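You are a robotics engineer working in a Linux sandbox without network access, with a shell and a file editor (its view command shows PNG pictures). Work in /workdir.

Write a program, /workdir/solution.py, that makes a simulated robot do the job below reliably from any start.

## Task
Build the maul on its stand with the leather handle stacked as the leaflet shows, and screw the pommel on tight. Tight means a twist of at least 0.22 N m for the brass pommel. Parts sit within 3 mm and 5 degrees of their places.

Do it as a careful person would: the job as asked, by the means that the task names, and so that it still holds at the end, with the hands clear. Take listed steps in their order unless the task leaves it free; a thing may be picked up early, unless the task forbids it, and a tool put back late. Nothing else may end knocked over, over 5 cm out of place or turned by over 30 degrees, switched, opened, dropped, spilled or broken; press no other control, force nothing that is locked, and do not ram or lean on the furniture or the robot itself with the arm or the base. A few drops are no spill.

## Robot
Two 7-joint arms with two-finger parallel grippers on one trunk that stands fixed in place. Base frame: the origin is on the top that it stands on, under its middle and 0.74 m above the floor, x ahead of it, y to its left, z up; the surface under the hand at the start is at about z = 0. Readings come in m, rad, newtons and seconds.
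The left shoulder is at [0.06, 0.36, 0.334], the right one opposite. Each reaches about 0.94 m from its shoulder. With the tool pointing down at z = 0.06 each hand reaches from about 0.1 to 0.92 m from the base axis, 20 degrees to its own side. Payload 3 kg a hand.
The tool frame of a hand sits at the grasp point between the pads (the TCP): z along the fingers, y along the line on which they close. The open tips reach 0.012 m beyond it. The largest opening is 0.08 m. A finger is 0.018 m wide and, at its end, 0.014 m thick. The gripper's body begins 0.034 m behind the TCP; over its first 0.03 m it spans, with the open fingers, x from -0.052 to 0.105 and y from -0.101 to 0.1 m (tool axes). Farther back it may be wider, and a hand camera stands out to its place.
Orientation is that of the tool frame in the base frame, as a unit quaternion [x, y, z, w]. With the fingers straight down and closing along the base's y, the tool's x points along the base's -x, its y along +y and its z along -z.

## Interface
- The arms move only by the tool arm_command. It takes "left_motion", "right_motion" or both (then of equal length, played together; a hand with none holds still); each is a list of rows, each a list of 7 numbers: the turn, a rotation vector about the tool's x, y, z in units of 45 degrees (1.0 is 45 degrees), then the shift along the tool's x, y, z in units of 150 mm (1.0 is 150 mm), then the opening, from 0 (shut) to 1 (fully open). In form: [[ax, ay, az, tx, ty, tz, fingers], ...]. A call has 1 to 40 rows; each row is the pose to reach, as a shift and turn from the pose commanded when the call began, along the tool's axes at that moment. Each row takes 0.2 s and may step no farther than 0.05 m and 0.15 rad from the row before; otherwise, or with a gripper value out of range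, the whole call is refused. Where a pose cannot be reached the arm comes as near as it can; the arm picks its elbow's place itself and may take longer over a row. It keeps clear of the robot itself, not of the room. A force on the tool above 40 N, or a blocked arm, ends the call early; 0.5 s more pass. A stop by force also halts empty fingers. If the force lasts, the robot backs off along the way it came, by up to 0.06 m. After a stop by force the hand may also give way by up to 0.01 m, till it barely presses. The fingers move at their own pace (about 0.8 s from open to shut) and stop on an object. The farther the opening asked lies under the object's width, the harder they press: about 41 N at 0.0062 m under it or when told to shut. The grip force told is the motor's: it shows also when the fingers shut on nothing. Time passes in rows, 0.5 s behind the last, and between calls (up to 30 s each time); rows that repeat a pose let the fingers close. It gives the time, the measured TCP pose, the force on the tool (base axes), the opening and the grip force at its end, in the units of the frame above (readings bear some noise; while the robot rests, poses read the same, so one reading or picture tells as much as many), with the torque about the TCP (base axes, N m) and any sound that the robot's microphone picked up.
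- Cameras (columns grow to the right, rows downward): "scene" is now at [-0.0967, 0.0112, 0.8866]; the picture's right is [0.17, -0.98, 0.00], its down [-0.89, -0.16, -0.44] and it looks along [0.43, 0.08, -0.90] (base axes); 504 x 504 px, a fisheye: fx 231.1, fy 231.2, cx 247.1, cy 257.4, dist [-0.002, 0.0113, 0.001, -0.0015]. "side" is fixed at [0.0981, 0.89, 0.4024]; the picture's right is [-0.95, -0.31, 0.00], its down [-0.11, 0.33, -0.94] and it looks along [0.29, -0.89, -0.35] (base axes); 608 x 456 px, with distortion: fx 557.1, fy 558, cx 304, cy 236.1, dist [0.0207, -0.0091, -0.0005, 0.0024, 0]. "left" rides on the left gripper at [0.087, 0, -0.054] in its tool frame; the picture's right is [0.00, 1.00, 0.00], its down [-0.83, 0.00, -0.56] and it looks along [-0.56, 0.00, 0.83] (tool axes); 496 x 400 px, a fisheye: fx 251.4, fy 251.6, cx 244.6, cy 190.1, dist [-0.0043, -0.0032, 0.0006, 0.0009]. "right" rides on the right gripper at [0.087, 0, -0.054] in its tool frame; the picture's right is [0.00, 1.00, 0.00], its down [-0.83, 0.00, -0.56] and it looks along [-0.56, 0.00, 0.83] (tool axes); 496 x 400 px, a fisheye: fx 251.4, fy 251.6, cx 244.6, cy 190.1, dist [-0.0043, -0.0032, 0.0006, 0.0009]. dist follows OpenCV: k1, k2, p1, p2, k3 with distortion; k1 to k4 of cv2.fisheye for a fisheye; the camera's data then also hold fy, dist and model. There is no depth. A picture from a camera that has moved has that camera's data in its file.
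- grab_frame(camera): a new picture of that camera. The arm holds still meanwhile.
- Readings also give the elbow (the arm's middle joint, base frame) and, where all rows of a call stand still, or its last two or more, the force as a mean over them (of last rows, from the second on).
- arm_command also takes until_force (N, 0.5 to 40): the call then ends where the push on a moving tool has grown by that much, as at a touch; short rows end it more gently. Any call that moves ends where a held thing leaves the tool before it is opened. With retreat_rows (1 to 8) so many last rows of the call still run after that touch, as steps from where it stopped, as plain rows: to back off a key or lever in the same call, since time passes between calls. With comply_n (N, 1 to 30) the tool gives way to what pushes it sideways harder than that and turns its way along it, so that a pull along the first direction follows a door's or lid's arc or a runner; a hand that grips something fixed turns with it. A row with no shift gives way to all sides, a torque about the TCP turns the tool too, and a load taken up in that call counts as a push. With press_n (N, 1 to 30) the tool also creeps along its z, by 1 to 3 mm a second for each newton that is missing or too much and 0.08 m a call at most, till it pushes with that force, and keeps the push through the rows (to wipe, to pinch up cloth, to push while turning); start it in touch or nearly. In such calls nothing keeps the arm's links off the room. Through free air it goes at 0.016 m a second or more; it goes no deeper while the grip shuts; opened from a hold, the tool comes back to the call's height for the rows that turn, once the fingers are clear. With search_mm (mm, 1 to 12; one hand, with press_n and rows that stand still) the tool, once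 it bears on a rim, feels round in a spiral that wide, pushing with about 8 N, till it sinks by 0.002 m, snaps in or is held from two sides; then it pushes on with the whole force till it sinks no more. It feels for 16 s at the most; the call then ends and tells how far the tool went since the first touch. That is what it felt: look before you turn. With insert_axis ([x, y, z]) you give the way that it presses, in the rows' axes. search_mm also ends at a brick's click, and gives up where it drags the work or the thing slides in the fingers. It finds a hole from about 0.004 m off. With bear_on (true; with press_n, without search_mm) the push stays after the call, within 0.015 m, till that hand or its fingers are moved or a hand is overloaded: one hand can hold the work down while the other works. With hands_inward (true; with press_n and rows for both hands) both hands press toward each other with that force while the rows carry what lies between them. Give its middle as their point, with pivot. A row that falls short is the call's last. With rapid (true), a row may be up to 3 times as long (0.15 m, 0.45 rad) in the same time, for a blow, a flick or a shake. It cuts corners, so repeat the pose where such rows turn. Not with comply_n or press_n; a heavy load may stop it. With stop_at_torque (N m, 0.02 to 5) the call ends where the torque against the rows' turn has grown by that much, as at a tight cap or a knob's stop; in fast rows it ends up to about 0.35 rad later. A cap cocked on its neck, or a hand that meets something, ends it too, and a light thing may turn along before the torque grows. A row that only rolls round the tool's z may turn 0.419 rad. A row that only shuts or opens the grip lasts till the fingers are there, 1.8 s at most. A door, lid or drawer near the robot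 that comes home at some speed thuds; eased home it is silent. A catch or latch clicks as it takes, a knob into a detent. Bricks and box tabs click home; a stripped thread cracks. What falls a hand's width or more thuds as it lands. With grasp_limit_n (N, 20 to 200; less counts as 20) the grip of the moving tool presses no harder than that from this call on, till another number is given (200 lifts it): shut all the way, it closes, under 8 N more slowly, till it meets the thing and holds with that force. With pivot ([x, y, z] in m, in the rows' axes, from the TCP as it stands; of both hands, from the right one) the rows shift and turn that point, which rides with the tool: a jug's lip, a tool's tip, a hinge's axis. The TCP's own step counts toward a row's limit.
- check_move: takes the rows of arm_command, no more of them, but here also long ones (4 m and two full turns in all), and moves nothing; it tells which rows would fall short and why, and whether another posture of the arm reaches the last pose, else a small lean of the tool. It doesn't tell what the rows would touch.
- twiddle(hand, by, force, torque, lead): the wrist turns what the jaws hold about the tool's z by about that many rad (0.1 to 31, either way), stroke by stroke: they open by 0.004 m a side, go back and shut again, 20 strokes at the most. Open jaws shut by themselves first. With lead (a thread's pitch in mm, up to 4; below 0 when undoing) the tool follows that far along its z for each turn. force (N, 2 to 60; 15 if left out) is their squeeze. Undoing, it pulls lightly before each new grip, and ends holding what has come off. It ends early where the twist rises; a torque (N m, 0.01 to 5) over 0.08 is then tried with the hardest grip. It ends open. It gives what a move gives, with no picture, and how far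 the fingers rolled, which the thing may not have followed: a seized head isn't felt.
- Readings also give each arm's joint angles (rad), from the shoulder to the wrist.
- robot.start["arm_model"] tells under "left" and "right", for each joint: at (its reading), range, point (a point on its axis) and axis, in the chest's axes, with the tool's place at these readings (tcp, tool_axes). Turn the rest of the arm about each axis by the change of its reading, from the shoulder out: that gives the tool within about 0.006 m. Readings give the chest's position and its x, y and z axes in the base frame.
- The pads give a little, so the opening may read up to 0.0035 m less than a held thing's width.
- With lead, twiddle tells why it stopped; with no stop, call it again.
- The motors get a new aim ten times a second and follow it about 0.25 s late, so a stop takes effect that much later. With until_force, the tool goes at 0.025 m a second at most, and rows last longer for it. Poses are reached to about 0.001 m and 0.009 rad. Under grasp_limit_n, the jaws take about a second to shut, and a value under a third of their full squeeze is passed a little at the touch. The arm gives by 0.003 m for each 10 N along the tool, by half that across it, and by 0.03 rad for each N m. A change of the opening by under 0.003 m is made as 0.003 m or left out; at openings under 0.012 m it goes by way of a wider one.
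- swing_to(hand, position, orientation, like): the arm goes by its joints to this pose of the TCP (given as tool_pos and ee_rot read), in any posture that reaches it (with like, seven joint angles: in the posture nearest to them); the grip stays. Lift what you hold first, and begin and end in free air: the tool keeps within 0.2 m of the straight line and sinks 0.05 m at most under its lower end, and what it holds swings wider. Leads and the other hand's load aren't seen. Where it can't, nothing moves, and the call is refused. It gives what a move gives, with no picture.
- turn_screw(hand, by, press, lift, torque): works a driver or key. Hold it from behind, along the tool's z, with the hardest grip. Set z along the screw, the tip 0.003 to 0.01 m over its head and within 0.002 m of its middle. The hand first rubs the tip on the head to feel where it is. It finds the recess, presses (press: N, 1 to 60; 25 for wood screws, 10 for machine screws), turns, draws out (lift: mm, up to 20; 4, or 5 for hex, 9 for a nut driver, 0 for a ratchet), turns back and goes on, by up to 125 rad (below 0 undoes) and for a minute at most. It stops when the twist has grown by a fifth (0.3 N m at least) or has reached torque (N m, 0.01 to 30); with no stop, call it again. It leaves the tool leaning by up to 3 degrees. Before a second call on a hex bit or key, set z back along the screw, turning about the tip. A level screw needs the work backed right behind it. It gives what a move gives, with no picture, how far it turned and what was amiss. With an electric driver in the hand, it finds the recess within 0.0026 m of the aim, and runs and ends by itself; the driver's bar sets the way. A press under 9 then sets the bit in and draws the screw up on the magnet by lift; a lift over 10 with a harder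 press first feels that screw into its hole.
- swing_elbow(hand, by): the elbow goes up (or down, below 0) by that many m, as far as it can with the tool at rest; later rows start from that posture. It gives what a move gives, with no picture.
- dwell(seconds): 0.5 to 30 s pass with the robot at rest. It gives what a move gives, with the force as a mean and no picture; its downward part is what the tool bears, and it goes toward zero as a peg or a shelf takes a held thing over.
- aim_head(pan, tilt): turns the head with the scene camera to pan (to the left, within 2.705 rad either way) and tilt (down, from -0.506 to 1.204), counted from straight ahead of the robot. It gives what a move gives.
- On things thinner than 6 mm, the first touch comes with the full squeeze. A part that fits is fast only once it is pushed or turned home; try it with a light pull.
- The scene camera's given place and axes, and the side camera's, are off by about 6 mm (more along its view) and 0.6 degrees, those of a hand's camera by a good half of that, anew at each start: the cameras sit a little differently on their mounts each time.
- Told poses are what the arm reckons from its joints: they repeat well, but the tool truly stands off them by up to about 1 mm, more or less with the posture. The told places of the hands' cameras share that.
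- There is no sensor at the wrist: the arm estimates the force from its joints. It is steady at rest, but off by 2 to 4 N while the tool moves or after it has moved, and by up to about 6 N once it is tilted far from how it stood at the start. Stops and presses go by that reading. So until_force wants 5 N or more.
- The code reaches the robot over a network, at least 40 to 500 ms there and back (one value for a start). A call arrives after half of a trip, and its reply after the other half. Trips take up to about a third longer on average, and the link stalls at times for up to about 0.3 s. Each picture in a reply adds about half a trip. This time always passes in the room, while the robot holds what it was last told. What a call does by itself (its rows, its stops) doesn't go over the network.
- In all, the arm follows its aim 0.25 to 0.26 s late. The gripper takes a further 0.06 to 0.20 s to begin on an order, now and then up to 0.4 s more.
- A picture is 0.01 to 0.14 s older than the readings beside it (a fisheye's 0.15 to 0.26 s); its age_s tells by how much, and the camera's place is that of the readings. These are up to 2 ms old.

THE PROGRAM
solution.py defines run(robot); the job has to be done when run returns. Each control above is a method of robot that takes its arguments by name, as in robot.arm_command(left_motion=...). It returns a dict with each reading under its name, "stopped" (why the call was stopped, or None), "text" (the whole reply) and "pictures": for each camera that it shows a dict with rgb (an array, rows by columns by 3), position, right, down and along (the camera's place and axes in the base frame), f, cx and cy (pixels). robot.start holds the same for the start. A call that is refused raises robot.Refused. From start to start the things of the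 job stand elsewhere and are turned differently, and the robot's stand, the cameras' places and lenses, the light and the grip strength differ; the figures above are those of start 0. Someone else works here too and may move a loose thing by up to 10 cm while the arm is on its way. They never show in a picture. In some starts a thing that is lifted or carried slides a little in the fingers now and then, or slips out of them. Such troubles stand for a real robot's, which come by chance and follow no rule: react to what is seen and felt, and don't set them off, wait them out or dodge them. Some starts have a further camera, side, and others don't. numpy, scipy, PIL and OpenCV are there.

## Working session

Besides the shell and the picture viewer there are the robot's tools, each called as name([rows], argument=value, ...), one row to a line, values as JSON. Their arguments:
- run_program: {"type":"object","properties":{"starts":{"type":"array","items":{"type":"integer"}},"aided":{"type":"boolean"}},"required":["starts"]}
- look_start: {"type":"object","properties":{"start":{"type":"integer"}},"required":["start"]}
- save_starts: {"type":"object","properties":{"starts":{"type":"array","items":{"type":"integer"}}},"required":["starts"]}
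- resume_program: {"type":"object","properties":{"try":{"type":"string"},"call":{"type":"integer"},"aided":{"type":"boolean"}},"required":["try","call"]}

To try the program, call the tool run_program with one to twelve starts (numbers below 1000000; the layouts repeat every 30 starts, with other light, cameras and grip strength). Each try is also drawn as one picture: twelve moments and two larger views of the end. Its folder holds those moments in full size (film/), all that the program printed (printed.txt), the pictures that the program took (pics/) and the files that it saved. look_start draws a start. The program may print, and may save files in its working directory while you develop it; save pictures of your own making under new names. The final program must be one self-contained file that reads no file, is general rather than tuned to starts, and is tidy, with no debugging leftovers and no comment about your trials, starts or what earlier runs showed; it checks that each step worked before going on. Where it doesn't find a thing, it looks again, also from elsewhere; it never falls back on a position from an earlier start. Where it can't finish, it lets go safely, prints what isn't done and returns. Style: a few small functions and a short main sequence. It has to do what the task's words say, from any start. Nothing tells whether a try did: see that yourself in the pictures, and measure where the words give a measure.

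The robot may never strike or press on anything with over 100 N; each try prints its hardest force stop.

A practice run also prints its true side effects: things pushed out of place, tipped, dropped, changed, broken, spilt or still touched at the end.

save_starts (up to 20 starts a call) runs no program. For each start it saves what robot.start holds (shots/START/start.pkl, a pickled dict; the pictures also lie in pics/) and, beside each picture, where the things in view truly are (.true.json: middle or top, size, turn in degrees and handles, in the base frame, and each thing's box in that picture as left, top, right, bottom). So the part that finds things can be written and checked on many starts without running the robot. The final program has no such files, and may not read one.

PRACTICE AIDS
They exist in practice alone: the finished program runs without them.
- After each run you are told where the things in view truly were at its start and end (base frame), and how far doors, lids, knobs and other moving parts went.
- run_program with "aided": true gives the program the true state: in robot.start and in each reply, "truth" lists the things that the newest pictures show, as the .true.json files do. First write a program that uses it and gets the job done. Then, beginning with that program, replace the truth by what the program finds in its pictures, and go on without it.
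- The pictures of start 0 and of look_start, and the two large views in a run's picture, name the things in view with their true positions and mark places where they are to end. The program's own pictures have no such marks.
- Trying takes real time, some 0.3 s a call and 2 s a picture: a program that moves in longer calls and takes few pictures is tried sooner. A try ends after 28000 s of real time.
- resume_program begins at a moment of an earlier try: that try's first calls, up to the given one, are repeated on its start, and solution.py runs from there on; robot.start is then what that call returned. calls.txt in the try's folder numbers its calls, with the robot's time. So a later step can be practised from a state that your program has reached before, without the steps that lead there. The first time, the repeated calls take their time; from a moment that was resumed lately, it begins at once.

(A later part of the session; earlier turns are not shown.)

```bash
cd /workdir && wc -l src/*.py && ls
```

```text
   65 src/a_head.py
   56 src/b_view.py
  275 src/c_arm.py
   34 src/d_room.py
  104 src/e_fit.py
  163 src/f_find.py
  128 src/g_shop.py
  176 src/h_hold.py
  150 src/i_build.py
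   43 src/z_main.py
 1194 total
__pycache__
aid.py
base.py
build.py
cal.py
cm.py
ctx.sh
data.py
dev.py
devtail.py
dry.py
dry2.py
ed.py
geo.py
kin.py
lg.sh
mont.py
mounts.pkl
pics
probe.py
rec.py
runs
shots
solution.py
src
st.py
st2.py
start0
t.py
t2.py
t3.py
v
```

```bash
cd /workdir && cat src/a_head.py src/b_view.py src/c_arm.py
```

```text
"""Build the maul on its stand as the leaflet shows, and screw the pommel on tight."""
from copy import copy
from dataclasses import dataclass, field, replace
from itertools import permutations

import cv2
import numpy as np
from scipy.sparse.csgraph import dijkstra
from scipy.spatial.transform import Rotation

UP = np.array([0.0, 0.0, 1.0])
RANDOM = np.random.default_rng(0)


class Trouble(Exception):
    """A step did not work out."""


class Blocked(Trouble):
    """An arm cannot go this way."""


def turn(axis, angle):
    """Rotation matrices about x, y or z (0, 1, 2)."""
    c, s = np.cos(angle), np.sin(angle)
    i, j = (axis + 1) % 3, (axis + 2) % 3
    R = np.zeros(np.shape(angle) + (3, 3))
    R[..., axis, axis], R[..., i, i], R[..., j, j], R[..., j, i], R[..., i, j] = 1, c, c, s, -s
    return R


def tool(yaw, lean=0.0):
    """Fingers down, the camera looking toward yaw; lean swings the fingers back under the camera."""
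    return turn(2, yaw) @ turn(1, np.pi + np.asarray(lean))


def wrap(angle, period=2 * np.pi):
    return (angle + period / 2) % period - period / 2


def norm(v):
    return np.linalg.norm(v, axis=-1)


def unit(v):
    return v / (norm(v)[..., None] + 1e-12)


def apply(R, v):
    return np.einsum('...ij,...j->...i', R, v)


def angle_between(A, B):
    return np.arccos((((A * B).sum((-1, -2)) - 1) / 2).clip(-1, 1))


def pairs(a, b):
    """All pairs of the entries of a and b, as two arrays."""
    i, j = np.indices((len(a), len(b))).reshape(2, -1)
    return np.asarray(a)[i], np.asarray(b)[j]


def balls(a, b, count, radius):
    """A row of balls (x, y, z, radius) from a to b."""
    return np.c_[np.linspace(a, b, count), np.full(count, radius)]


# ---------------------------------------------------------------- pictures

class View:
    """A fisheye picture, with the balls (x, y, z, radius) that hide parts of the scene in it."""

    def __init__(self, picture, screens=np.zeros((0, 4))):
        self.picture, self.screens, self.p, self.mat = picture, screens, np.array(picture['position']), None
        self.R = Rotation.from_matrix(np.array([picture['right'], picture['down'], picture['along']]).T).as_matrix()
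        self.fine = cv2.GaussianBlur(cv2.resize(picture['rgb'].astype(np.float32), None, fx=3, fy=3, interpolation=cv2.INTER_CUBIC), None, 1.8)

    def mounted(self, mount):
        """The same picture, its camera shifted and turned in the camera's own axes."""
        view = copy(self)
        view.p, view.R = self.p + self.R @ mount[:3], self.R @ Rotation.from_rotvec(mount[3:]).as_matrix()
        return view

    def behind(self, screens):
        view = copy(self)
        view.screens = np.r_[self.screens, screens]
        return view

    def project(self, points):
        c, d = self.picture, (points - self.p) @ self.R
        radius = np.hypot(d[..., 0], d[..., 1]) + 1e-12
        angle = np.arctan2(radius, d[..., 2])
        scale = angle * np.polyval([*c['dist'][::-1], 1], angle.clip(0, 1.4) ** 2) / radius
        return d[..., :2] * scale[..., None] * (c['f'], c['fy']) + (c['cx'], c['cy'])

    def shows(self, points):
        """Whether points fall in the picture, clear of its dark corners, of the gripper's body and of the screens."""
        (u, v), (height, width, _) = np.moveaxis(self.project(points), -1, 0), self.picture['rgb'].shape
        seen = np.hypot(u - self.picture['cx'], v - self.picture['cy']) < 0.97 * self.picture['f']
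        seen &= (abs(u - width / 2) < width / 2 - 3) & (v > 3) & (v < 0.85 * height)
        rays, ranges = unit(points - self.p), norm(points - self.p)
        for *centre, radius in self.screens:
            depth = rays @ (centre - self.p)
            seen &= (depth < 0) | (depth > ranges) | (norm(centre - self.p) ** 2 - depth ** 2 > radius ** 2)
        return seen

    def sample(self, pixels):
        """Colours at pixels."""
        flat = (3 * pixels + 1).astype(np.float32).reshape(-1, 2)
        grid = np.zeros((len(flat) // 512 + 1, 512, 2), np.float32)
        grid.reshape(-1, 2)[:len(flat)] = flat
        found = cv2.remap(self.fine, grid, None, cv2.INTER_LINEAR, borderMode=cv2.BORDER_REPLICATE)
        return found.reshape(-1, 3)[:len(flat)].reshape(*pixels.shape[:-1], 3)

    def colours(self, points):
        return self.sample(self.project(points))


def plane(xs, ys, z):
    """A level grid of points, x along its rows."""
    return np.stack([*np.meshgrid(xs, ys, indexing='ij'), np.full((len(xs), len(ys)), z)], -1)


# ---------------------------------------------------------------- arms

UPPER, FORE, ELBOW, WRIST, HAND = 0.316, 0.384, 0.0825, 0.088, 0.207
LINKS = [(0, balls((0, -.07, 0), (0, .07, 0), 3, .062)),
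         (1, balls((0, 0, .08), (0, 0, .24), 3, .065)),
         (3, np.r_[balls((0, -.055, 0), (0, .055, 0), 2, .06), balls((-ELBOW, 0, .07), (-ELBOW, 0, .17), 3, .06)]),
         (4, np.r_[balls((0, .07, -.15), (0, .075, 0), 4, .045), balls((0, 0, 0), (0, .03, 0), 2, .055)])]
GRIPPER = np.r_[balls((0, 0, -.24), (0, 0, -.125), 4, .05),
                balls((0, -.075, -.075), (0, .075, -.075), 5, .033),
                balls((0, -.085, -.052), (0, .085, -.052), 9, .02),
                [[.087, 0, -.056, .02], [.055, 0, -.07, .012], [-.04, 0, -.049, .016]]]
TRUNK = [(x, y, radius, top) for y in (-.36, .36) for x, radius, top in
         ((.06, .078, .04), (.06, .066, .11), (.06, .06, .34), (-.02, .095, .11))] + [(-.04, 0, .05, 1.0)]
# The rack's posts, its upper shelves and its contents, as boxes from the bench's far left corner.
RACK = np.array([[(-.48, .018, -1), (-.435, 1, 2)], [(-.07, .018, -1), (0, 1, 2)], [(-.48, .018, .21), (0, 1, 2)], [(-.48, .1, -1), (0, 1, 2)]])
CAMERA, SIGHT = np.array([0.087, 0, -0.054]), np.array([-0.42, 0, 0.907])
YAWS = np.radians(np.arange(-180, 180, 15))
EASY = np.array([0.0, -0.1, 0.0, 2.1, 0.0, 1.1, 0.0])


def fingers(opening):
    """The two fingers as balls in the tool frame."""
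    one = np.array([[-.004, .007, .005, .007], [.004, .007, .005, .007], [0, .011, -.007, .01], [0, .016, -.022, .012]])
    one[:, 1] += opening / 2
    return np.r_[one, one * (1, -1, 1, 1)]


def placed(shape, p, R):
    """Balls given in the frame (p, R), in the base frame."""
    centres = p[..., None, :] + shape[:, :3] @ np.swapaxes(R, -1, -2)
    return np.concatenate([centres, np.broadcast_to(shape[:, 3:], centres.shape[:-1] + (1,))], -1)


def post_gap(body, posts):
    """Least distance from balls to upright cylinders (x, y, radius, top)."""
    posts = np.reshape(posts, (-1, 4))
    side = norm(body[..., None, :2] - posts[:, :2]) - posts[:, 2]
    over = body[..., None, 2] - posts[:, 3]
    gap = np.hypot(side.clip(0), over.clip(0)) + np.maximum(side, over).clip(None, 0) - body[..., None, 3]
    return gap.min((-1, -2), initial=1.0)


def ball_gap(a, b):
    return (norm(a[..., :, None, :3] - b[..., None, :, :3]) - a[..., :, None, 3] - b[..., None, :, 3]).min((-1, -2))


@dataclass
class Room:
    """The bench's edges (walls behind and to the right, a rack to the left) and the leaflet's foot."""
    far: float
    right: float
    left: float
    leaflet: np.ndarray
    leaflet_yaw: float

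    def gap(self, body):
        x, y, z, r = np.moveaxis(body, -1, 0)
        deep, wide, _ = np.moveaxis((body[..., :3] - self.leaflet) @ turn(2, self.leaflet_yaw), -1, 0)
        sheet = np.maximum(0.43 * z - 0.9 * deep, z - 0.285)
        sheet = np.hypot(sheet.clip(0), (abs(wide) - 0.215).clip(0))
        corner = body[..., :3] - (self.far, self.left, 0)
        rack = [norm(np.maximum(low - corner, corner - high).clip(0)) for low, high in RACK]
        return (np.minimum.reduce([self.far - x, y - self.right, sheet, *rack]) - r).min(-1)

    def holds(self, points, margin=0.015):
        """Whether points lie over the open bench."""
        spots = points[..., None, [0, 1, 2, 2]] * (1, 1, 0, 0)
        edge = np.minimum(points[..., 0] + 0.04, self.left - points[..., 1])
        return np.minimum.reduce([self.gap(spots), post_gap(spots, TRUNK), edge]) > margin

    def hides(self, eye, points):
        """Whether the leaflet stands between an eye and the points."""
        eye, points = [(v - self.leaflet) @ turn(2, self.leaflet_yaw) for v in (eye, points)]
        near, far = eye @ (-0.9, 0, 0.43), points @ (-0.9, 0, 0.43)
        crossing = eye + (points - eye) * (near / (near - far))[..., None]
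        return (near * far < 0) & (abs(crossing[..., 1]) < 0.215) & (crossing[..., 2] < 0.285)

    def grid(self, z, middle=(0, 0), reach=1.0):
        """Points over the bench at a height, within reach of a middle."""
        low, high = np.maximum(np.subtract(middle, reach), (-0.04, self.right)), np.minimum(np.add(middle, reach), (self.far, self.left))
        return plane(np.arange(low[0], high[0], CELL), np.arange(low[1], high[1], CELL), z)


class Arm:
    """One arm: its readings, its kinematics and its moves."""

    def __init__(self, shop, side):
        model = shop.readings['arm_model'][side]
        self.shop, self.side = shop, side
        self.shoulder = np.add(model['point'][0], shop.readings['chest position'])
        self.limits = np.array(model['range']).T
        self.sign = np.where(np.arange(7) % 2, 1.0, np.sign(model['axis'][0][2]))
        self.opening, self.held, self.mount, self.trail = 0.08, None, np.zeros(6), []
        postures = self.postures(self.shoulder * (1, 0.9, 1) + (0.37, 0, 0.09), tool(0.0, 0.3))
        self.rest = postures[np.nanargmin(norm(postures - EASY))]

    p = property(lambda self: np.array(self.read('tool_pos')))
    R = property(lambda self: Rotation.from_quat(self.read('ee_rot')).as_matrix())
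    q = property(lambda self: np.array(self.read('joint angles')))
    load = property(lambda self: self.held.balls() if self.held else np.zeros((0, 4)))
    other = property(lambda self: self.shop.left if self.side == 'right' else self.shop.right)

    def read(self, name):
        return self.shop.readings[f'{self.side}_{name}']

    def frames(self, q):
        """Place and axes of each link; the last is the tool."""
        steps = [(0, 0, 0), (0, 0, 0), (0, 0, UPPER), (ELBOW, 0, 0), (-ELBOW, 0, FORE), (0, 0, 0), (-WRIST, 0, HAND)]
        p, R, out = self.shoulder, np.eye(3), []
        for k, step in enumerate(steps):
            p, R = p + R @ np.array(step, float), R @ turn(1 if k % 2 else 2, q[..., k] * self.sign[k])
            out.append((np.broadcast_to(p, R.shape[:-1]), R))
        return out

    def body(self, q, hand=None):
        frames = self.frames(q)
        hand = np.r_[fingers(self.read('width')), self.load] if hand is None else hand
        shapes = LINKS + [(6, np.r_[GRIPPER, hand])]
        return np.concatenate([placed(shape, *frames[k]) for k, shape in shapes], -2)

    def postures(self, p, R):
        """Joint angles for each tool pose, over a sweep of the last joint; NaN where there are none."""
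        u7 = np.linspace(*self.limits[:, 6], 48) * self.sign[6]
        R6 = R[..., None, :, :] @ turn(2, -u7)
        v = apply(np.swapaxes(R6, -1, -2), (p - self.shoulder)[..., None, :]) - (-WRIST, 0, HAND)
        a, b = np.hypot(UPPER, ELBOW), np.hypot(FORE, ELBOW)
        with np.errstate(invalid='ignore'):
            u4 = np.arccos((norm(v) ** 2 - a * a - b * b) / (2 * a * b)) + np.arcsin(ELBOW / a) + np.arcsin(ELBOW / b)
            v4 = turn(1, -u4) @ np.array([ELBOW, 0, UPPER]) + (-ELBOW, 0, FORE)
            bend = np.arccos(v4[..., 2] / np.hypot(v[..., 0], v[..., 2]))
        out = []
        for wrist in (1, -1):
            u6 = wrap(wrist * bend - np.arctan2(v[..., 0], v[..., 2]) - 1.3) + 1.3
            w = apply(turn(1, u6), v)
            u5 = wrap(np.arctan2(0, v4[..., 0]) - np.arctan2(w[..., 1], w[..., 0]))
            M = R6 @ turn(1, -u6) @ turn(2, -u5) @ turn(1, -u4)
            for s in (1, -1):
                u1, u3 = np.arctan2(s * M[..., 1, 2], s * M[..., 0, 2]), np.arctan2(s * M[..., 2, 1], -s * M[..., 2, 0])
                u2 = s * np.arccos(M[..., 2, 2].clip(-1, 1))
                out.append(np.stack([u1, u2, u3, u4, u5, u6, u7 + 0 * u1], -1) * self.sign)
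        q = np.concatenate(out, -2)
        q[~((self.slack(q) > 0.04) & (abs(q[..., 4]) < 2.2) & (q[..., 3] > 0.55))] = np.nan
        return q

    def slack(self, q):
        return np.minimum(q - self.limits[0], self.limits[1] - q).min(-1)

    def clearance(self, q, posts, other, hand=None):
        """Room to spare (m) from the furniture, the robot itself and the given things."""
        body = self.body(q, hand)
        return np.minimum.reduce([
            self.shop.room.gap(body[..., 3:, :]) - 0.012,
            (body[..., 2] - body[..., 3]).min(-1),
            post_gap(body[..., 6:, :], TRUNK) - 0.042,
            ball_gap(body[..., :6, :], body[..., 11:, :]) - 0.015,
            ball_gap(body[..., 3:, :], self.other.body(other)) - 0.02,
            post_gap(body[..., 6:, :], posts) - 0.004])

    def choose(self, p, R, shifts=(), posts=None, hand=None, cost=0.0, least=0.0):
        """Rank tool poses by how well the arm holds them, also when shifted: (cost, index, posture)."""
        posts = self.shop.posts() if posts is None else posts
        q = np.array([self.postures(p + shift, R) for shift in [0.0, *shifts]])
        index, sweep = np.nonzero(~np.isnan(q).any((0, -1)))
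        q = q[:, index, sweep]
        cost = (np.broadcast_to(cost, len(R))[index] + (q[0] - EASY) ** 2 @ (.1, .1, .25, .05, .25, .1, .06)
                + 6 * (0.3 - self.slack(q).min(0)).clip(0) + 0.1 * abs(q[0] - self.q).max(-1)
                + 10 * (abs(q - q[0]).max((0, -1)) - 0.5).clip(0) + self.shop.unrest * RANDOM.random(len(R))[index])
        ranked, order = [], np.argsort(cost)
        for batch in np.array_split(order, len(order) // 150 + 1):
            if len(batch) == 0 or len(ranked) > 20 and cost[batch[0]] > sorted(c for c, _, _ in ranked)[10]:
                break
            spare = self.clearance(q[:, batch], posts, self.other.rest, hand).min(0)
            ranked += [(cost[k] + 60 * max(0.02 - s, 0), index[k], q[0, k]) for k, s in zip(batch, spare) if s > least]
        return sorted(ranked, key=lambda choice: choice[0])

    def passable(self, a, b, posts, margin):
        """Whether the straight swing between two postures is clear and stays near the tool's line."""
        path = np.linspace(a, b, int(abs(a - b).max() / 0.03) + 3)
        tcp = self.frames(path)[-1][0]
        if norm(tcp - np.linspace(tcp[0], tcp[-1], len(tcp))).max() > 0.15:
            return False
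        spare = self.clearance(path, posts, self.other.q)
        wanted = [min(spare[end], 0.004) - 0.002 + 10 * margin * norm(tcp - tcp[end]) for end in (0, -1)]
        return (spare >= np.min(wanted, 0).clip(None, margin)).all() and tcp[:, 2].min() > min(tcp[0, 2], tcp[-1, 2]) - 0.03

    def route(self, goal, margin):
        """Postures to swing through to the goal, by a lazily checked road map; none if there is no way."""
        start, posts = self.q, self.shop.posts()
        if self.passable(start, goal, posts, margin):
            return [goal]
        nodes = start + RANDOM.beta(0.7, 0.7, (700, 1)) * (goal - start)
        nodes += RANDOM.random((700, 1)) ** 3 * (self.rest - nodes) + RANDOM.normal(0, 0.45, nodes.shape) * RANDOM.random((700, 1))
        nodes = np.r_[[self.rest, *self.trail[-8:]], nodes[self.slack(nodes) > 0.05]]
        nodes = np.r_[[start, goal], nodes[self.clearance(nodes, posts, self.other.q) > margin][:220]]
        length, clear = norm(nodes[:, None] - nodes) ** 2 + 0.6, set()
        for _ in range(300):
            before, path = dijkstra(length, indices=1, return_predecessors=True)[1], [0]
            while before[path[-1]] >= 0:
                path.append(before[path[-1]])
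            if path[-1] != 1:
                break
            for a, b in zip(path, path[1:]):
                if (a, b) not in clear and not self.passable(nodes[a], nodes[b], posts, margin):
                    length[a, b] = length[b, a] = 0
                    break
                clear.add((a, b))
            else:
                way = [start]
                for here, then in zip(nodes[path[1:-1]], nodes[path[2:]]):
                    way += [] if self.passable(way[-1], then, posts, margin) else [here]
                return way[1:] + [goal]
        return []

    def swing(self, goal):
        if abs(self.q - goal).max() < 0.02:
            return
        way = self.route(goal, 0.016) or self.route(goal, 0.008) or self.route(goal, 0.002)
        if not way:
            raise Blocked(f'no free way for the {self.side} arm')
        for q in way:
            p, R = self.frames(q)[-1]
            self.trail.append(q)
            self.shop.call('swing_to', hand=self.side, position=p.tolist(), like=q.tolist(),
                           orientation=Rotation.from_matrix(R).as_quat().tolist())
            if abs(self.q - q).max() > 0.3:
                raise Blocked(f'the {self.side} arm stopped on its way')

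    def take_up(self, choices):
        """Swing to the first of the ranked choices that can be reached; gives its index."""
        self.other.swing(self.other.rest)
        for _, index, q in choices[:1] + choices[3:30:9]:
            try:
                self.swing(q)
                return index
            except Blocked as trouble:
                print(trouble)
        raise Trouble(f'the {self.side} arm cannot get there')

    def move(self, p, R=None, step=0.025, **options):
        """Straight to a pose nearby; tells whether the tool got there."""
        R = self.R if R is None else R
        shift, spin = self.R.T @ (p - self.p), Rotation.from_matrix(self.R.T @ R).as_rotvec()
        count = int(np.clip(np.ceil(max(norm(shift) / step, norm(spin) / 0.12)), 1, 39))
        parts = [*np.arange(1, count + 1) / count, 1.0]
        rows = [np.r_[k * spin / (np.pi / 4), k * shift / 0.15, self.opening / 0.08].tolist() for k in parts]
        self.shop.call('arm_command', **{f'{self.side}_motion': rows}, **options)
        return norm(self.p - p) < 0.003 and angle_between(self.R, R) < 0.05

    def reach(self, p, R=None, **options):
        if not self.move(p, R, **options):
            raise Trouble(f'the {self.side} hand fell short')

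    def grip(self, opening):
        """Open or shut the fingers; gives the opening they come to."""
        self.opening, self.held = opening, None
        self.shop.call('arm_command', **{f'{self.side}_motion': [[0.0] * 6 + [opening / 0.08]]})
        return self.read('width')

    def look(self):
        hand = placed(fingers(self.read('width') + 0.002) * (1, 1, 1, 1.2), self.p, self.R)
        picture = self.shop.robot.grab_frame(camera=self.side)['pictures'][self.side]
        view = View(picture, np.r_[hand, self.body(self.q)[:6], self.other.body(self.other.q)]).mounted(self.mount)
        bench = self.shop.room.grid(0.0)[::5, ::5]
        view.mat = mat_colour(view.colours(bench[view.behind(placed(self.load, self.p, self.R)).shows(bench)]))
        return view

    def look_at(self, point, distance, wish=None):
        """Bring the camera to that distance from a point, near a wished yaw and lean, and take a picture."""
        yaws, leans = pairs(YAWS, (-0.15, 0.0, 0.25, 0.5, 0.75) if wish else (0.25, 0.45, 0.65))
        cost = 4 * wrap(yaws - wish[0]) ** 2 + 12 * (leans - wish[1]) ** 2 if wish else 0.0
        R = tool(yaws, leans)
        self.take_up(self.choose(point - R @ (CAMERA + distance * SIGHT), R, cost=cost))
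        return self.look()
```

```bash
cd /workdir && cat src/d_room.py src/e_fit.py src/f_find.py
```

```text
def hue(rgb):
    """Red over green and blue over green, in logs: the same in light and shade."""
    log = np.log(rgb.clip(0) + 4)
    return log[..., ::2] - log[..., 1:2]


def mat_colour(rgb):
    """The colour of the bench's green mat among the given colours."""
    rgb = rgb.reshape(-1, 3)
    greenness = -hue(rgb).max(-1) - 0.5 * hue(rgb).sum(-1)
    return np.median(rgb[greenness > np.percentile(greenness, 92) - 0.12], 0)


def find_room(view):
    """The bench's edges and the leaflet's foot, from the head's picture."""
    grid = plane(np.arange(0.0, 0.95, 0.004), np.arange(-0.95, 0.95, 0.004), 0.0)
    rgb = view.colours(grid)
    green = mat_colour(rgb[:175, 100:-100])
    tint = hue(rgb) - hue(green)
    mat = cv2.morphologyEx((norm(tint) < 0.13).astype(np.uint8), cv2.MORPH_OPEN, np.ones((5, 5)))
    xs, ys = grid[mat.sum(1) > 30, 0, 0], grid[0, mat.sum(0) > 20, 1]
    if len(xs) < 100 or len(ys) < 200:
        raise Trouble('the bench is not in view')
    paper = ((rgb[..., 2] > 1.3 * green[2]) & (tint[..., 0] > 0.13) & (tint[..., 1] > -0.12)).astype(np.float32) - mat
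    best = (-1.0,)
    for yaw in np.radians(np.arange(-24, 25, 2)):
        spun = (grid - (0.5, 0, 0)) @ turn(2, -yaw) + (0.5, 0, 0)
        cells = ((spun - grid[0, 0]) / 0.004)[..., 1::-1].astype(np.float32)
        strip = cv2.blur(cv2.remap(paper, cells, None, cv2.INTER_LINEAR), (105, 3))
        foot = (np.roll(strip, -2, 0) - np.roll(strip, 2, 0)) * (abs(grid[..., 0] - 0.5) < 0.16) * (abs(grid[..., 1]) < 0.4)
        best = max(best, (foot.max(), yaw, *spun.reshape(-1, 3)[foot.argmax()]))
    return Room(xs.max(), ys.min(), ys.max(), np.array(best[2:]), best[1])


# ---------------------------------------------------------------- fitting shapes to pictures

def circle(angles):
    return np.stack([np.cos(angles), np.sin(angles), 0 * angles], -1)


def outline(shape, eye):
    """Points and directions of the edges that an eye sees on prisms (radius, bottom, top, sides) along z."""
    points, along = [], []
    for radius, bottom, top, sides in shape:
        count = 48 if radius > 0.01 else 24
        angles = (np.arange(count) + 0.5) * 2 * np.pi / count
        facing = angles - wrap(angles, 2 * np.pi / sides) if sides else angles
        rim = circle(angles) * (radius / np.cos(angles - facing))[:, None]
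        front = ((eye - rim) * circle(facing)).sum(-1) > 0
        for z, open_to_view in {bottom: eye[2] < bottom, top: eye[2] > top}.items():
            seen = front & (top > bottom) | open_to_view
            points.append(rim[seen] + z * UP)
            along.append(circle(facing[seen] + np.pi / 2))
        if not sides and norm(eye[:2]) > radius:
            grazing = np.arctan2(eye[1], eye[0]) + np.array([-1, 1]) * np.arccos(radius / norm(eye[:2]))
            heights = np.arange(bottom + 0.002, top - 0.001, 0.004)
            points.append((radius * circle(grazing) + heights[:, None, None] * UP).reshape(-1, 3))
            along.append(np.tile(UP, (2 * len(heights), 1)))
    points, along = np.concatenate(points), np.concatenate(along)
    ray, seen = eye - points, np.ones(len(points), bool)
    nearest = -(points[:, :2] * ray[:, :2]).sum(-1) / (norm(ray[:, :2]) ** 2 + 1e-12)
    for radius, bottom, top, _ in shape:
        enter, leave = np.sort(([[bottom], [top]] - points[:, 2]) / (ray[:, 2] + 1e-12), 0).clip(0, 1)
        passing = points[:, :2] + nearest.clip(enter, leave)[:, None] * ray[:, :2]
        seen &= (leave - enter < 1e-4) | (norm(passing) > radius - 3e-4)
    return points[seen], along[seen]


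def contour(view, shape, p, R):
    """The shape's visible edge points in its own frame, and the edges' normals in the picture."""
    points, along = outline(shape, R.T @ (view.p - p))
    seen = view.shows(p + points @ R.T)
    points, along = points[seen], along[seen]
    tangent = unit(view.project(p + (points + 1e-4 * along) @ R.T) - view.project(p + points @ R.T))
    return points, tangent[:, ::-1] * (1, -1)


def contrast(view, pixels, normals):
    """How strongly the colour changes across an edge, from 0 toward 1."""
    a, b = view.sample(pixels + 0.8 * normals), view.sample(pixels - 0.8 * normals)
    step = norm(a - b) / np.sqrt(norm(a + b) + 60)
    return step / (step + 1.2)


def matches(view, shape, p, R, reach):
    """For each edge point: its normal, where the picture's edge lies along that, and how much it counts."""
    points, normals = contour(view, shape, p, R)
    pixels, offsets = view.project(p + points @ R.T), np.linspace(-reach, reach, 21)
    strength = contrast(view, pixels[:, None] + offsets[:, None] * normals[:, None], normals[:, None])
    before, middle, after = strength[:, :-2], strength[:, 1:-1], strength[:, 2:]
    merit = middle * (middle > before) * (middle >= after) * (1 - 0.5 * (offsets[1:-1] / reach) ** 2)
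    best = np.arange(len(points)), merit.argmax(1)
    between = 0.5 * (after - before)[best] / (2 * middle - after - before)[best].clip(1e-6)
    offset = offsets[1:-1][best[1]] + between.clip(-0.5, 0.5) * reach / 10
    return points, normals, (pixels * normals).sum(-1) + offset, merit[best]


def misses(view, found, p, R):
    points, normals, targets, _ = found
    return (view.project(p + points @ R.T) * normals).sum(-1) - targets


def adjust(model, shape, spread, reaches=(4, 3, 2, 1.5, 1.5)):
    """Numbers x, each about as large as its spread, that lay the shape on the edges; model(x) gives views, p and R."""
    x = np.zeros(len(spread))
    for reach in reaches:
        views, p, R = model(x * spread)
        found = [matches(view, shape, p, R, reach) for view in views]
        merit = np.concatenate([f[3] for f in found])

        def errors(x):
            views, p, R = model(x * spread)
            return np.concatenate([misses(view, f, p, R) for view, f in zip(views, found)])
        error, dx = errors(x), np.zeros(len(x))
        slope = np.array([errors(x + 0.01 * e) - error if s else 0 * error for e, s in zip(np.eye(len(x)), spread)]) * 100
        for _ in range(6):
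            weight = merit / (1 + ((error + dx @ slope) / (0.3 * reach)) ** 2) * 2 / reach
            dx = -np.linalg.solve((slope * weight) @ slope.T + np.eye(len(x)), slope @ (weight * error) + x)
        x = x + dx
    return x * spread


def moved(p, R, x, axes=np.eye(3), pivot=0.0):
    """A pose shifted along the given axes, and turned about them at a pivot that lies that far up its z."""
    turned = Rotation.from_rotvec(axes @ x[3:6]).as_matrix() @ R
    return p + axes @ x[:3] + pivot * (R - turned)[:, 2], turned


def support(views, shape, p, R, shifts=np.zeros((1, 3))):
    """Mean contrast along the shape's edges, for each shift of it."""
    total, count = np.zeros(len(shifts)), 5
    for view in views:
        points, normals = contour(view, shape, p, R)
        total += contrast(view, view.project(p + points @ R.T + shifts[:, None]), normals).sum(-1)
        count += len(points)
    return total / count


# ---------------------------------------------------------------- finding things

def ring(height):
    return [(0.0165, 0.0, height, 0), (0.0055, height, height, 0)]


# Colours against the mat's: hue and brightness, then their spreads.
COLOURS = {'mat': (0, 0, 0, .07, .07, .6), 'wood': (.33, -.16, .4, .045, .045, .5), 'blue': (-.03, .23, -.2, .08, .06, .5),
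           'natural': (.46, -.2, .55, .04, .045, .45), 'tan': (.75, -.37, .1, .1, .16, .45), 'red': (1.2, .02, .2, .15, .08, .4),
           'turquoise': (-.66, .11, .08, .15, .06, .4), 'brass': (.41, -.62, .35, .06, .12, .6), 'black': (.24, .1, -.8, .07, .07, .25),
           'steel': (.18, .14, .45, .05, .04, .4), 'white': (.21, .045, .72, .04, .04, .3)}
# Each kind's colour and its prisms; one without height is a mere outline.
KINDS = {'stand': ('blue', [(0.0425, 0.025, 0.025, 0), (0.0225, 0.025, 0.025, 6)]),
         'rod': ('brass', [(0.022, 0.0, 0.009, 6), (0.005, 0.009, 0.205, 0), (0.004, 0.207, 0.207, 0)]),
         'head': ('white', [(0.0275, 0.0, 0.069, 0), (0.0055, 0.07, 0.07, 0)]),
         'bolster': ('brass', [(0.021, 0.0, 0.0075, 0), (0.0055, 0.011, 0.011, 0)]),
         'pommel': ('brass', [(0.018, 0.0, 0.016, 0)]),
         'washer': ('steel', ring(0.003)),
         **{f'{colour} disc': (colour, ring(0.0118)) for colour in ('black', 'tan', 'natural')},
         **{f'{colour} spacer': (colour, ring(0.005)) for colour in ('turquoise', 'red')}}
# Height, inner and outer radius and least score of the colour patches unlike a disc's.
PATCHES = {'white': (0.07, 0.007, 0.025, 0.25), 'brass': (0.017, 0.0, 0.018, 0.15), 'blue': (0.018, 0.044, 0.056, 0.25)}
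BOARD, PEG, CELL = 0.009, 0.017, 0.002


@dataclass(eq=False)
class Thing:
    """Something on the bench: the middle of its underside, its axes and how well it was seen."""
    kind: str
    p: np.ndarray
    R: np.ndarray = field(default_factory=lambda: np.eye(3))
    score: float = 0.0
    extra: tuple = ()
    by_foot: bool = False

    colour = property(lambda self: KINDS[self.kind][0])
    shape = property(lambda self: [*KINDS[self.kind][1], *self.extra])
    radius = property(lambda self: self.shape[0][0])
    width = property(lambda self: 0.048 if self.by_foot else 0.01 if self.kind == 'rod' else 2 * self.radius)
    height = property(lambda self: self.shape[-1][2])
    axis = property(lambda self: self.R[:, 2])
    tilt = property(lambda self: np.arccos(self.R[2, 2].clip(-1, 1)))
    top = property(lambda self: self.p + self.height * self.axis)
    lies = property(lambda self: self.tilt > 0.8)

    def balls(self):
        return np.concatenate([balls(self.p + low * self.axis, self.p + high * self.axis, 2 + int((high - low) / 0.015), radius)
                               for radius, low, high, _ in self.shape if high > low])

    def posts(self):
        x, y, z, radius = self.balls().T
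        return np.c_[x, y, radius, z + radius * np.sin(self.tilt)]

    def within(self, p, R):
        """The thing, given in the base frame, in the frame (p, R)."""
        return replace(self, p=R.T @ (self.p - p), R=R.T @ self.R)

    def out_of(self, p, R):
        """The thing, given in the frame (p, R), in the base frame."""
        return replace(self, p=p + R @ self.p, R=R @ self.R)


def colour_gaps(view, rgb):
    """How far colours in a picture lie from each named one; glare counts as steel and as white."""
    table = np.array(list(COLOURS.values()), np.float32)
    features = np.concatenate([hue(rgb) - hue(view.mat), np.log((rgb.max(-1, keepdims=True) + 4).clip(1) / (view.mat[1] + 4))], -1)
    gaps = sum(((features[..., k, None] - table[:, k]) / table[:, 3 + k]) ** 2 for k in range(3))
    return np.where((rgb.min(-1, keepdims=True) > 225) & np.isin(list(COLOURS), ('steel', 'white')), 0, gaps)


def colour_maps(views, room, grid):
    """For each colour, the share of the views that show it at the grid's points; and where any view sees."""
    votes, weights = np.zeros(grid.shape[:2] + (len(COLOURS),), np.float32), np.zeros(grid.shape[:2], np.float32)
    for view in views:
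        seen = (unit(view.p - grid)[..., 2] > 0.5) & ~room.hides(view.p, grid)
        seen[seen] = view.shows(grid[seen])
        gaps = colour_gaps(view, view.colours(grid[seen]))
        weight = (view.p[2] / norm(view.p - grid[seen])) ** 4
        votes[seen] += weight[:, None] * (gaps <= gaps.min(-1, keepdims=True).clip(0, 16))
        weights[seen] += weight
    return dict(zip(COLOURS, np.moveaxis(votes, -1, 0) / (weights + 1e-6))), weights > 0


def sightings(views, room, colours, middle=(0, 0), reach=1.0):
    """For each colour, its patches of a part's size with bare bench around them: (score, point), the best first."""
    cells = np.arange(-45, 46) * CELL
    radius, maps, found = np.hypot(*np.meshgrid(cells, cells)), {}, {}
    for colour in colours:
        z, inner, outer, least = PATCHES.get(colour, (0.017, 0.006, 0.016, 0.3))
        grid = room.grid(z, middle, reach)
        if z not in maps:
            maps[z] = *colour_maps(views, room, grid), room.holds(grid)
        shares, seen, allowed = maps[z]
        inside, around = (inner <= radius) & (radius < outer), abs(radius - 1.35 * outer - 0.005) < 0.004
        clutter = 0.5 + 0.5 * seen - shares['mat'] - shares['wood'] + shares[colour]
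        score = cv2.filter2D(shares[colour], -1, inside / inside.sum()) - 0.6 * cv2.filter2D(clutter, -1, around / around.sum())
        score, found[colour] = cv2.GaussianBlur(score, None, 1) * allowed, []
        while score.max() > least and len(found[colour]) < 5:
            point = grid.reshape(-1, 3)[score.argmax()]
            found[colour].append((score.max(), point))
            score[norm(grid - point) < 1.9 * outer] = 0
    return found


def refine(views, thing, spread, axes=np.eye(3), pivot=0.0, reaches=(4, 3, 2, 1.5)):
    """The thing, its pose adjusted to the pictures' edges within the given spreads of shift and turn."""
    x = adjust(lambda x: (views, *moved(thing.p, thing.R, x, axes, pivot)), thing.shape, np.array(spread), reaches)
    p, R = moved(thing.p, thing.R, x, axes, pivot)
    return replace(thing, p=p, R=R, score=support(views, thing.shape, p, R)[0])


def best_shift(views, thing, reach, step, axes=np.eye(3)):
    """The thing, shifted along the first two axes to where the pictures bear it out best."""
    steps = np.arange(-reach, reach + 1e-6, step)
    shifts = plane(steps, steps, 0.0).reshape(-1, 3) @ axes.T
    scores = support(views, thing.shape, thing.p, thing.R, shifts)
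    return replace(thing, p=thing.p + shifts[scores.argmax()], score=scores.max())


def best(things):
    return max(things, key=lambda thing: thing.score)


def ranked(things):
    return sorted(things, key=lambda thing: -thing.score)


def fit_rod(views, rod):
    """The rod whose brass foot was seen near its place, standing or lying."""
    guesses = [replace(rod, p=np.r_[rod.p[:2], z], R=turn(2, yaw)) for z in (0.0, BOARD, RIM) for yaw in np.radians([0, 20, 40])]
    middle, across = np.r_[rod.p[:2], 0.023], np.linspace(-0.009, 0.009, 13)[:, None]
    for tilt in np.radians([88, 95, 103, 111]):
        lying = [replace(rod, p=middle - 0.0045 * R[:, 2], R=R) for R in turn(2, np.radians(np.arange(0, 360, 3))) @ turn(1, tilt)]
        guesses += ranked(replace(g, score=support(views, g.shape[1:], g.p, g.R, across * g.R[:, 1]).max()) for g in lying)[:2]
    guesses = ranked(best_shift(views, guess, 0.012, 0.0015) for guess in guesses)
    return best(refine(views, guess, [.004, .004, .002, .05, .05, .2]) for guess in guesses[:5])


def fit_stand(views, stand):
    guesses = [replace(stand, p=np.r_[stand.p[:2], 0.0], R=turn(2, yaw)) for yaw in np.radians(np.arange(0, 60, 10))]
    return refine(views, best(best_shift(views, guess, 0.009, 0.0015) for guess in guesses), [.004, .004, 0, 0, 0, .1])


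def fit_part(views, part):
    """A round part whose top was seen near its place: flat on the mat, a board or a peg, or leaning on an edge."""
    eye = views[0].p
    step = norm(eye - part.p) / 170

    def guess(R, lift):
        top = eye + (part.p - eye) * (eye[2] - lift - part.height * R[2, 2]) / (eye[2] - part.p[2])
        return best_shift(views, replace(part, p=top - part.height * R[:, 2], R=R), 8 * step, step)
    flat = best(refine(views, guess(np.eye(3), z), [.002, .002, .001, .01, .01, 0]) for z in (0.0, BOARD, PEG))
    leaning = ranked(guess(turn(2, yaw) @ turn(1, tilt), part.radius * np.sin(tilt)) for yaw in YAWS[::3] for tilt in (0.28, 0.5))
    leaning = best(refine(views, guess, [.003, .003, .003, .15, .15, 0]) for guess in leaning[:4])
    return leaning if leaning.tilt > 0.14 and leaning.score > flat.score + 0.01 else flat


def fit(views, thing):
    """The thing as the nearest pictures show it, close to its given place."""
    views = sorted((view for view in views if view.shows(thing.p[None])[0]), key=lambda view: norm(view.p - thing.p))[:3]
    return {'rod': fit_rod, 'stand': fit_stand}.get(thing.kind, fit_part)(views, thing) if views else thing
```

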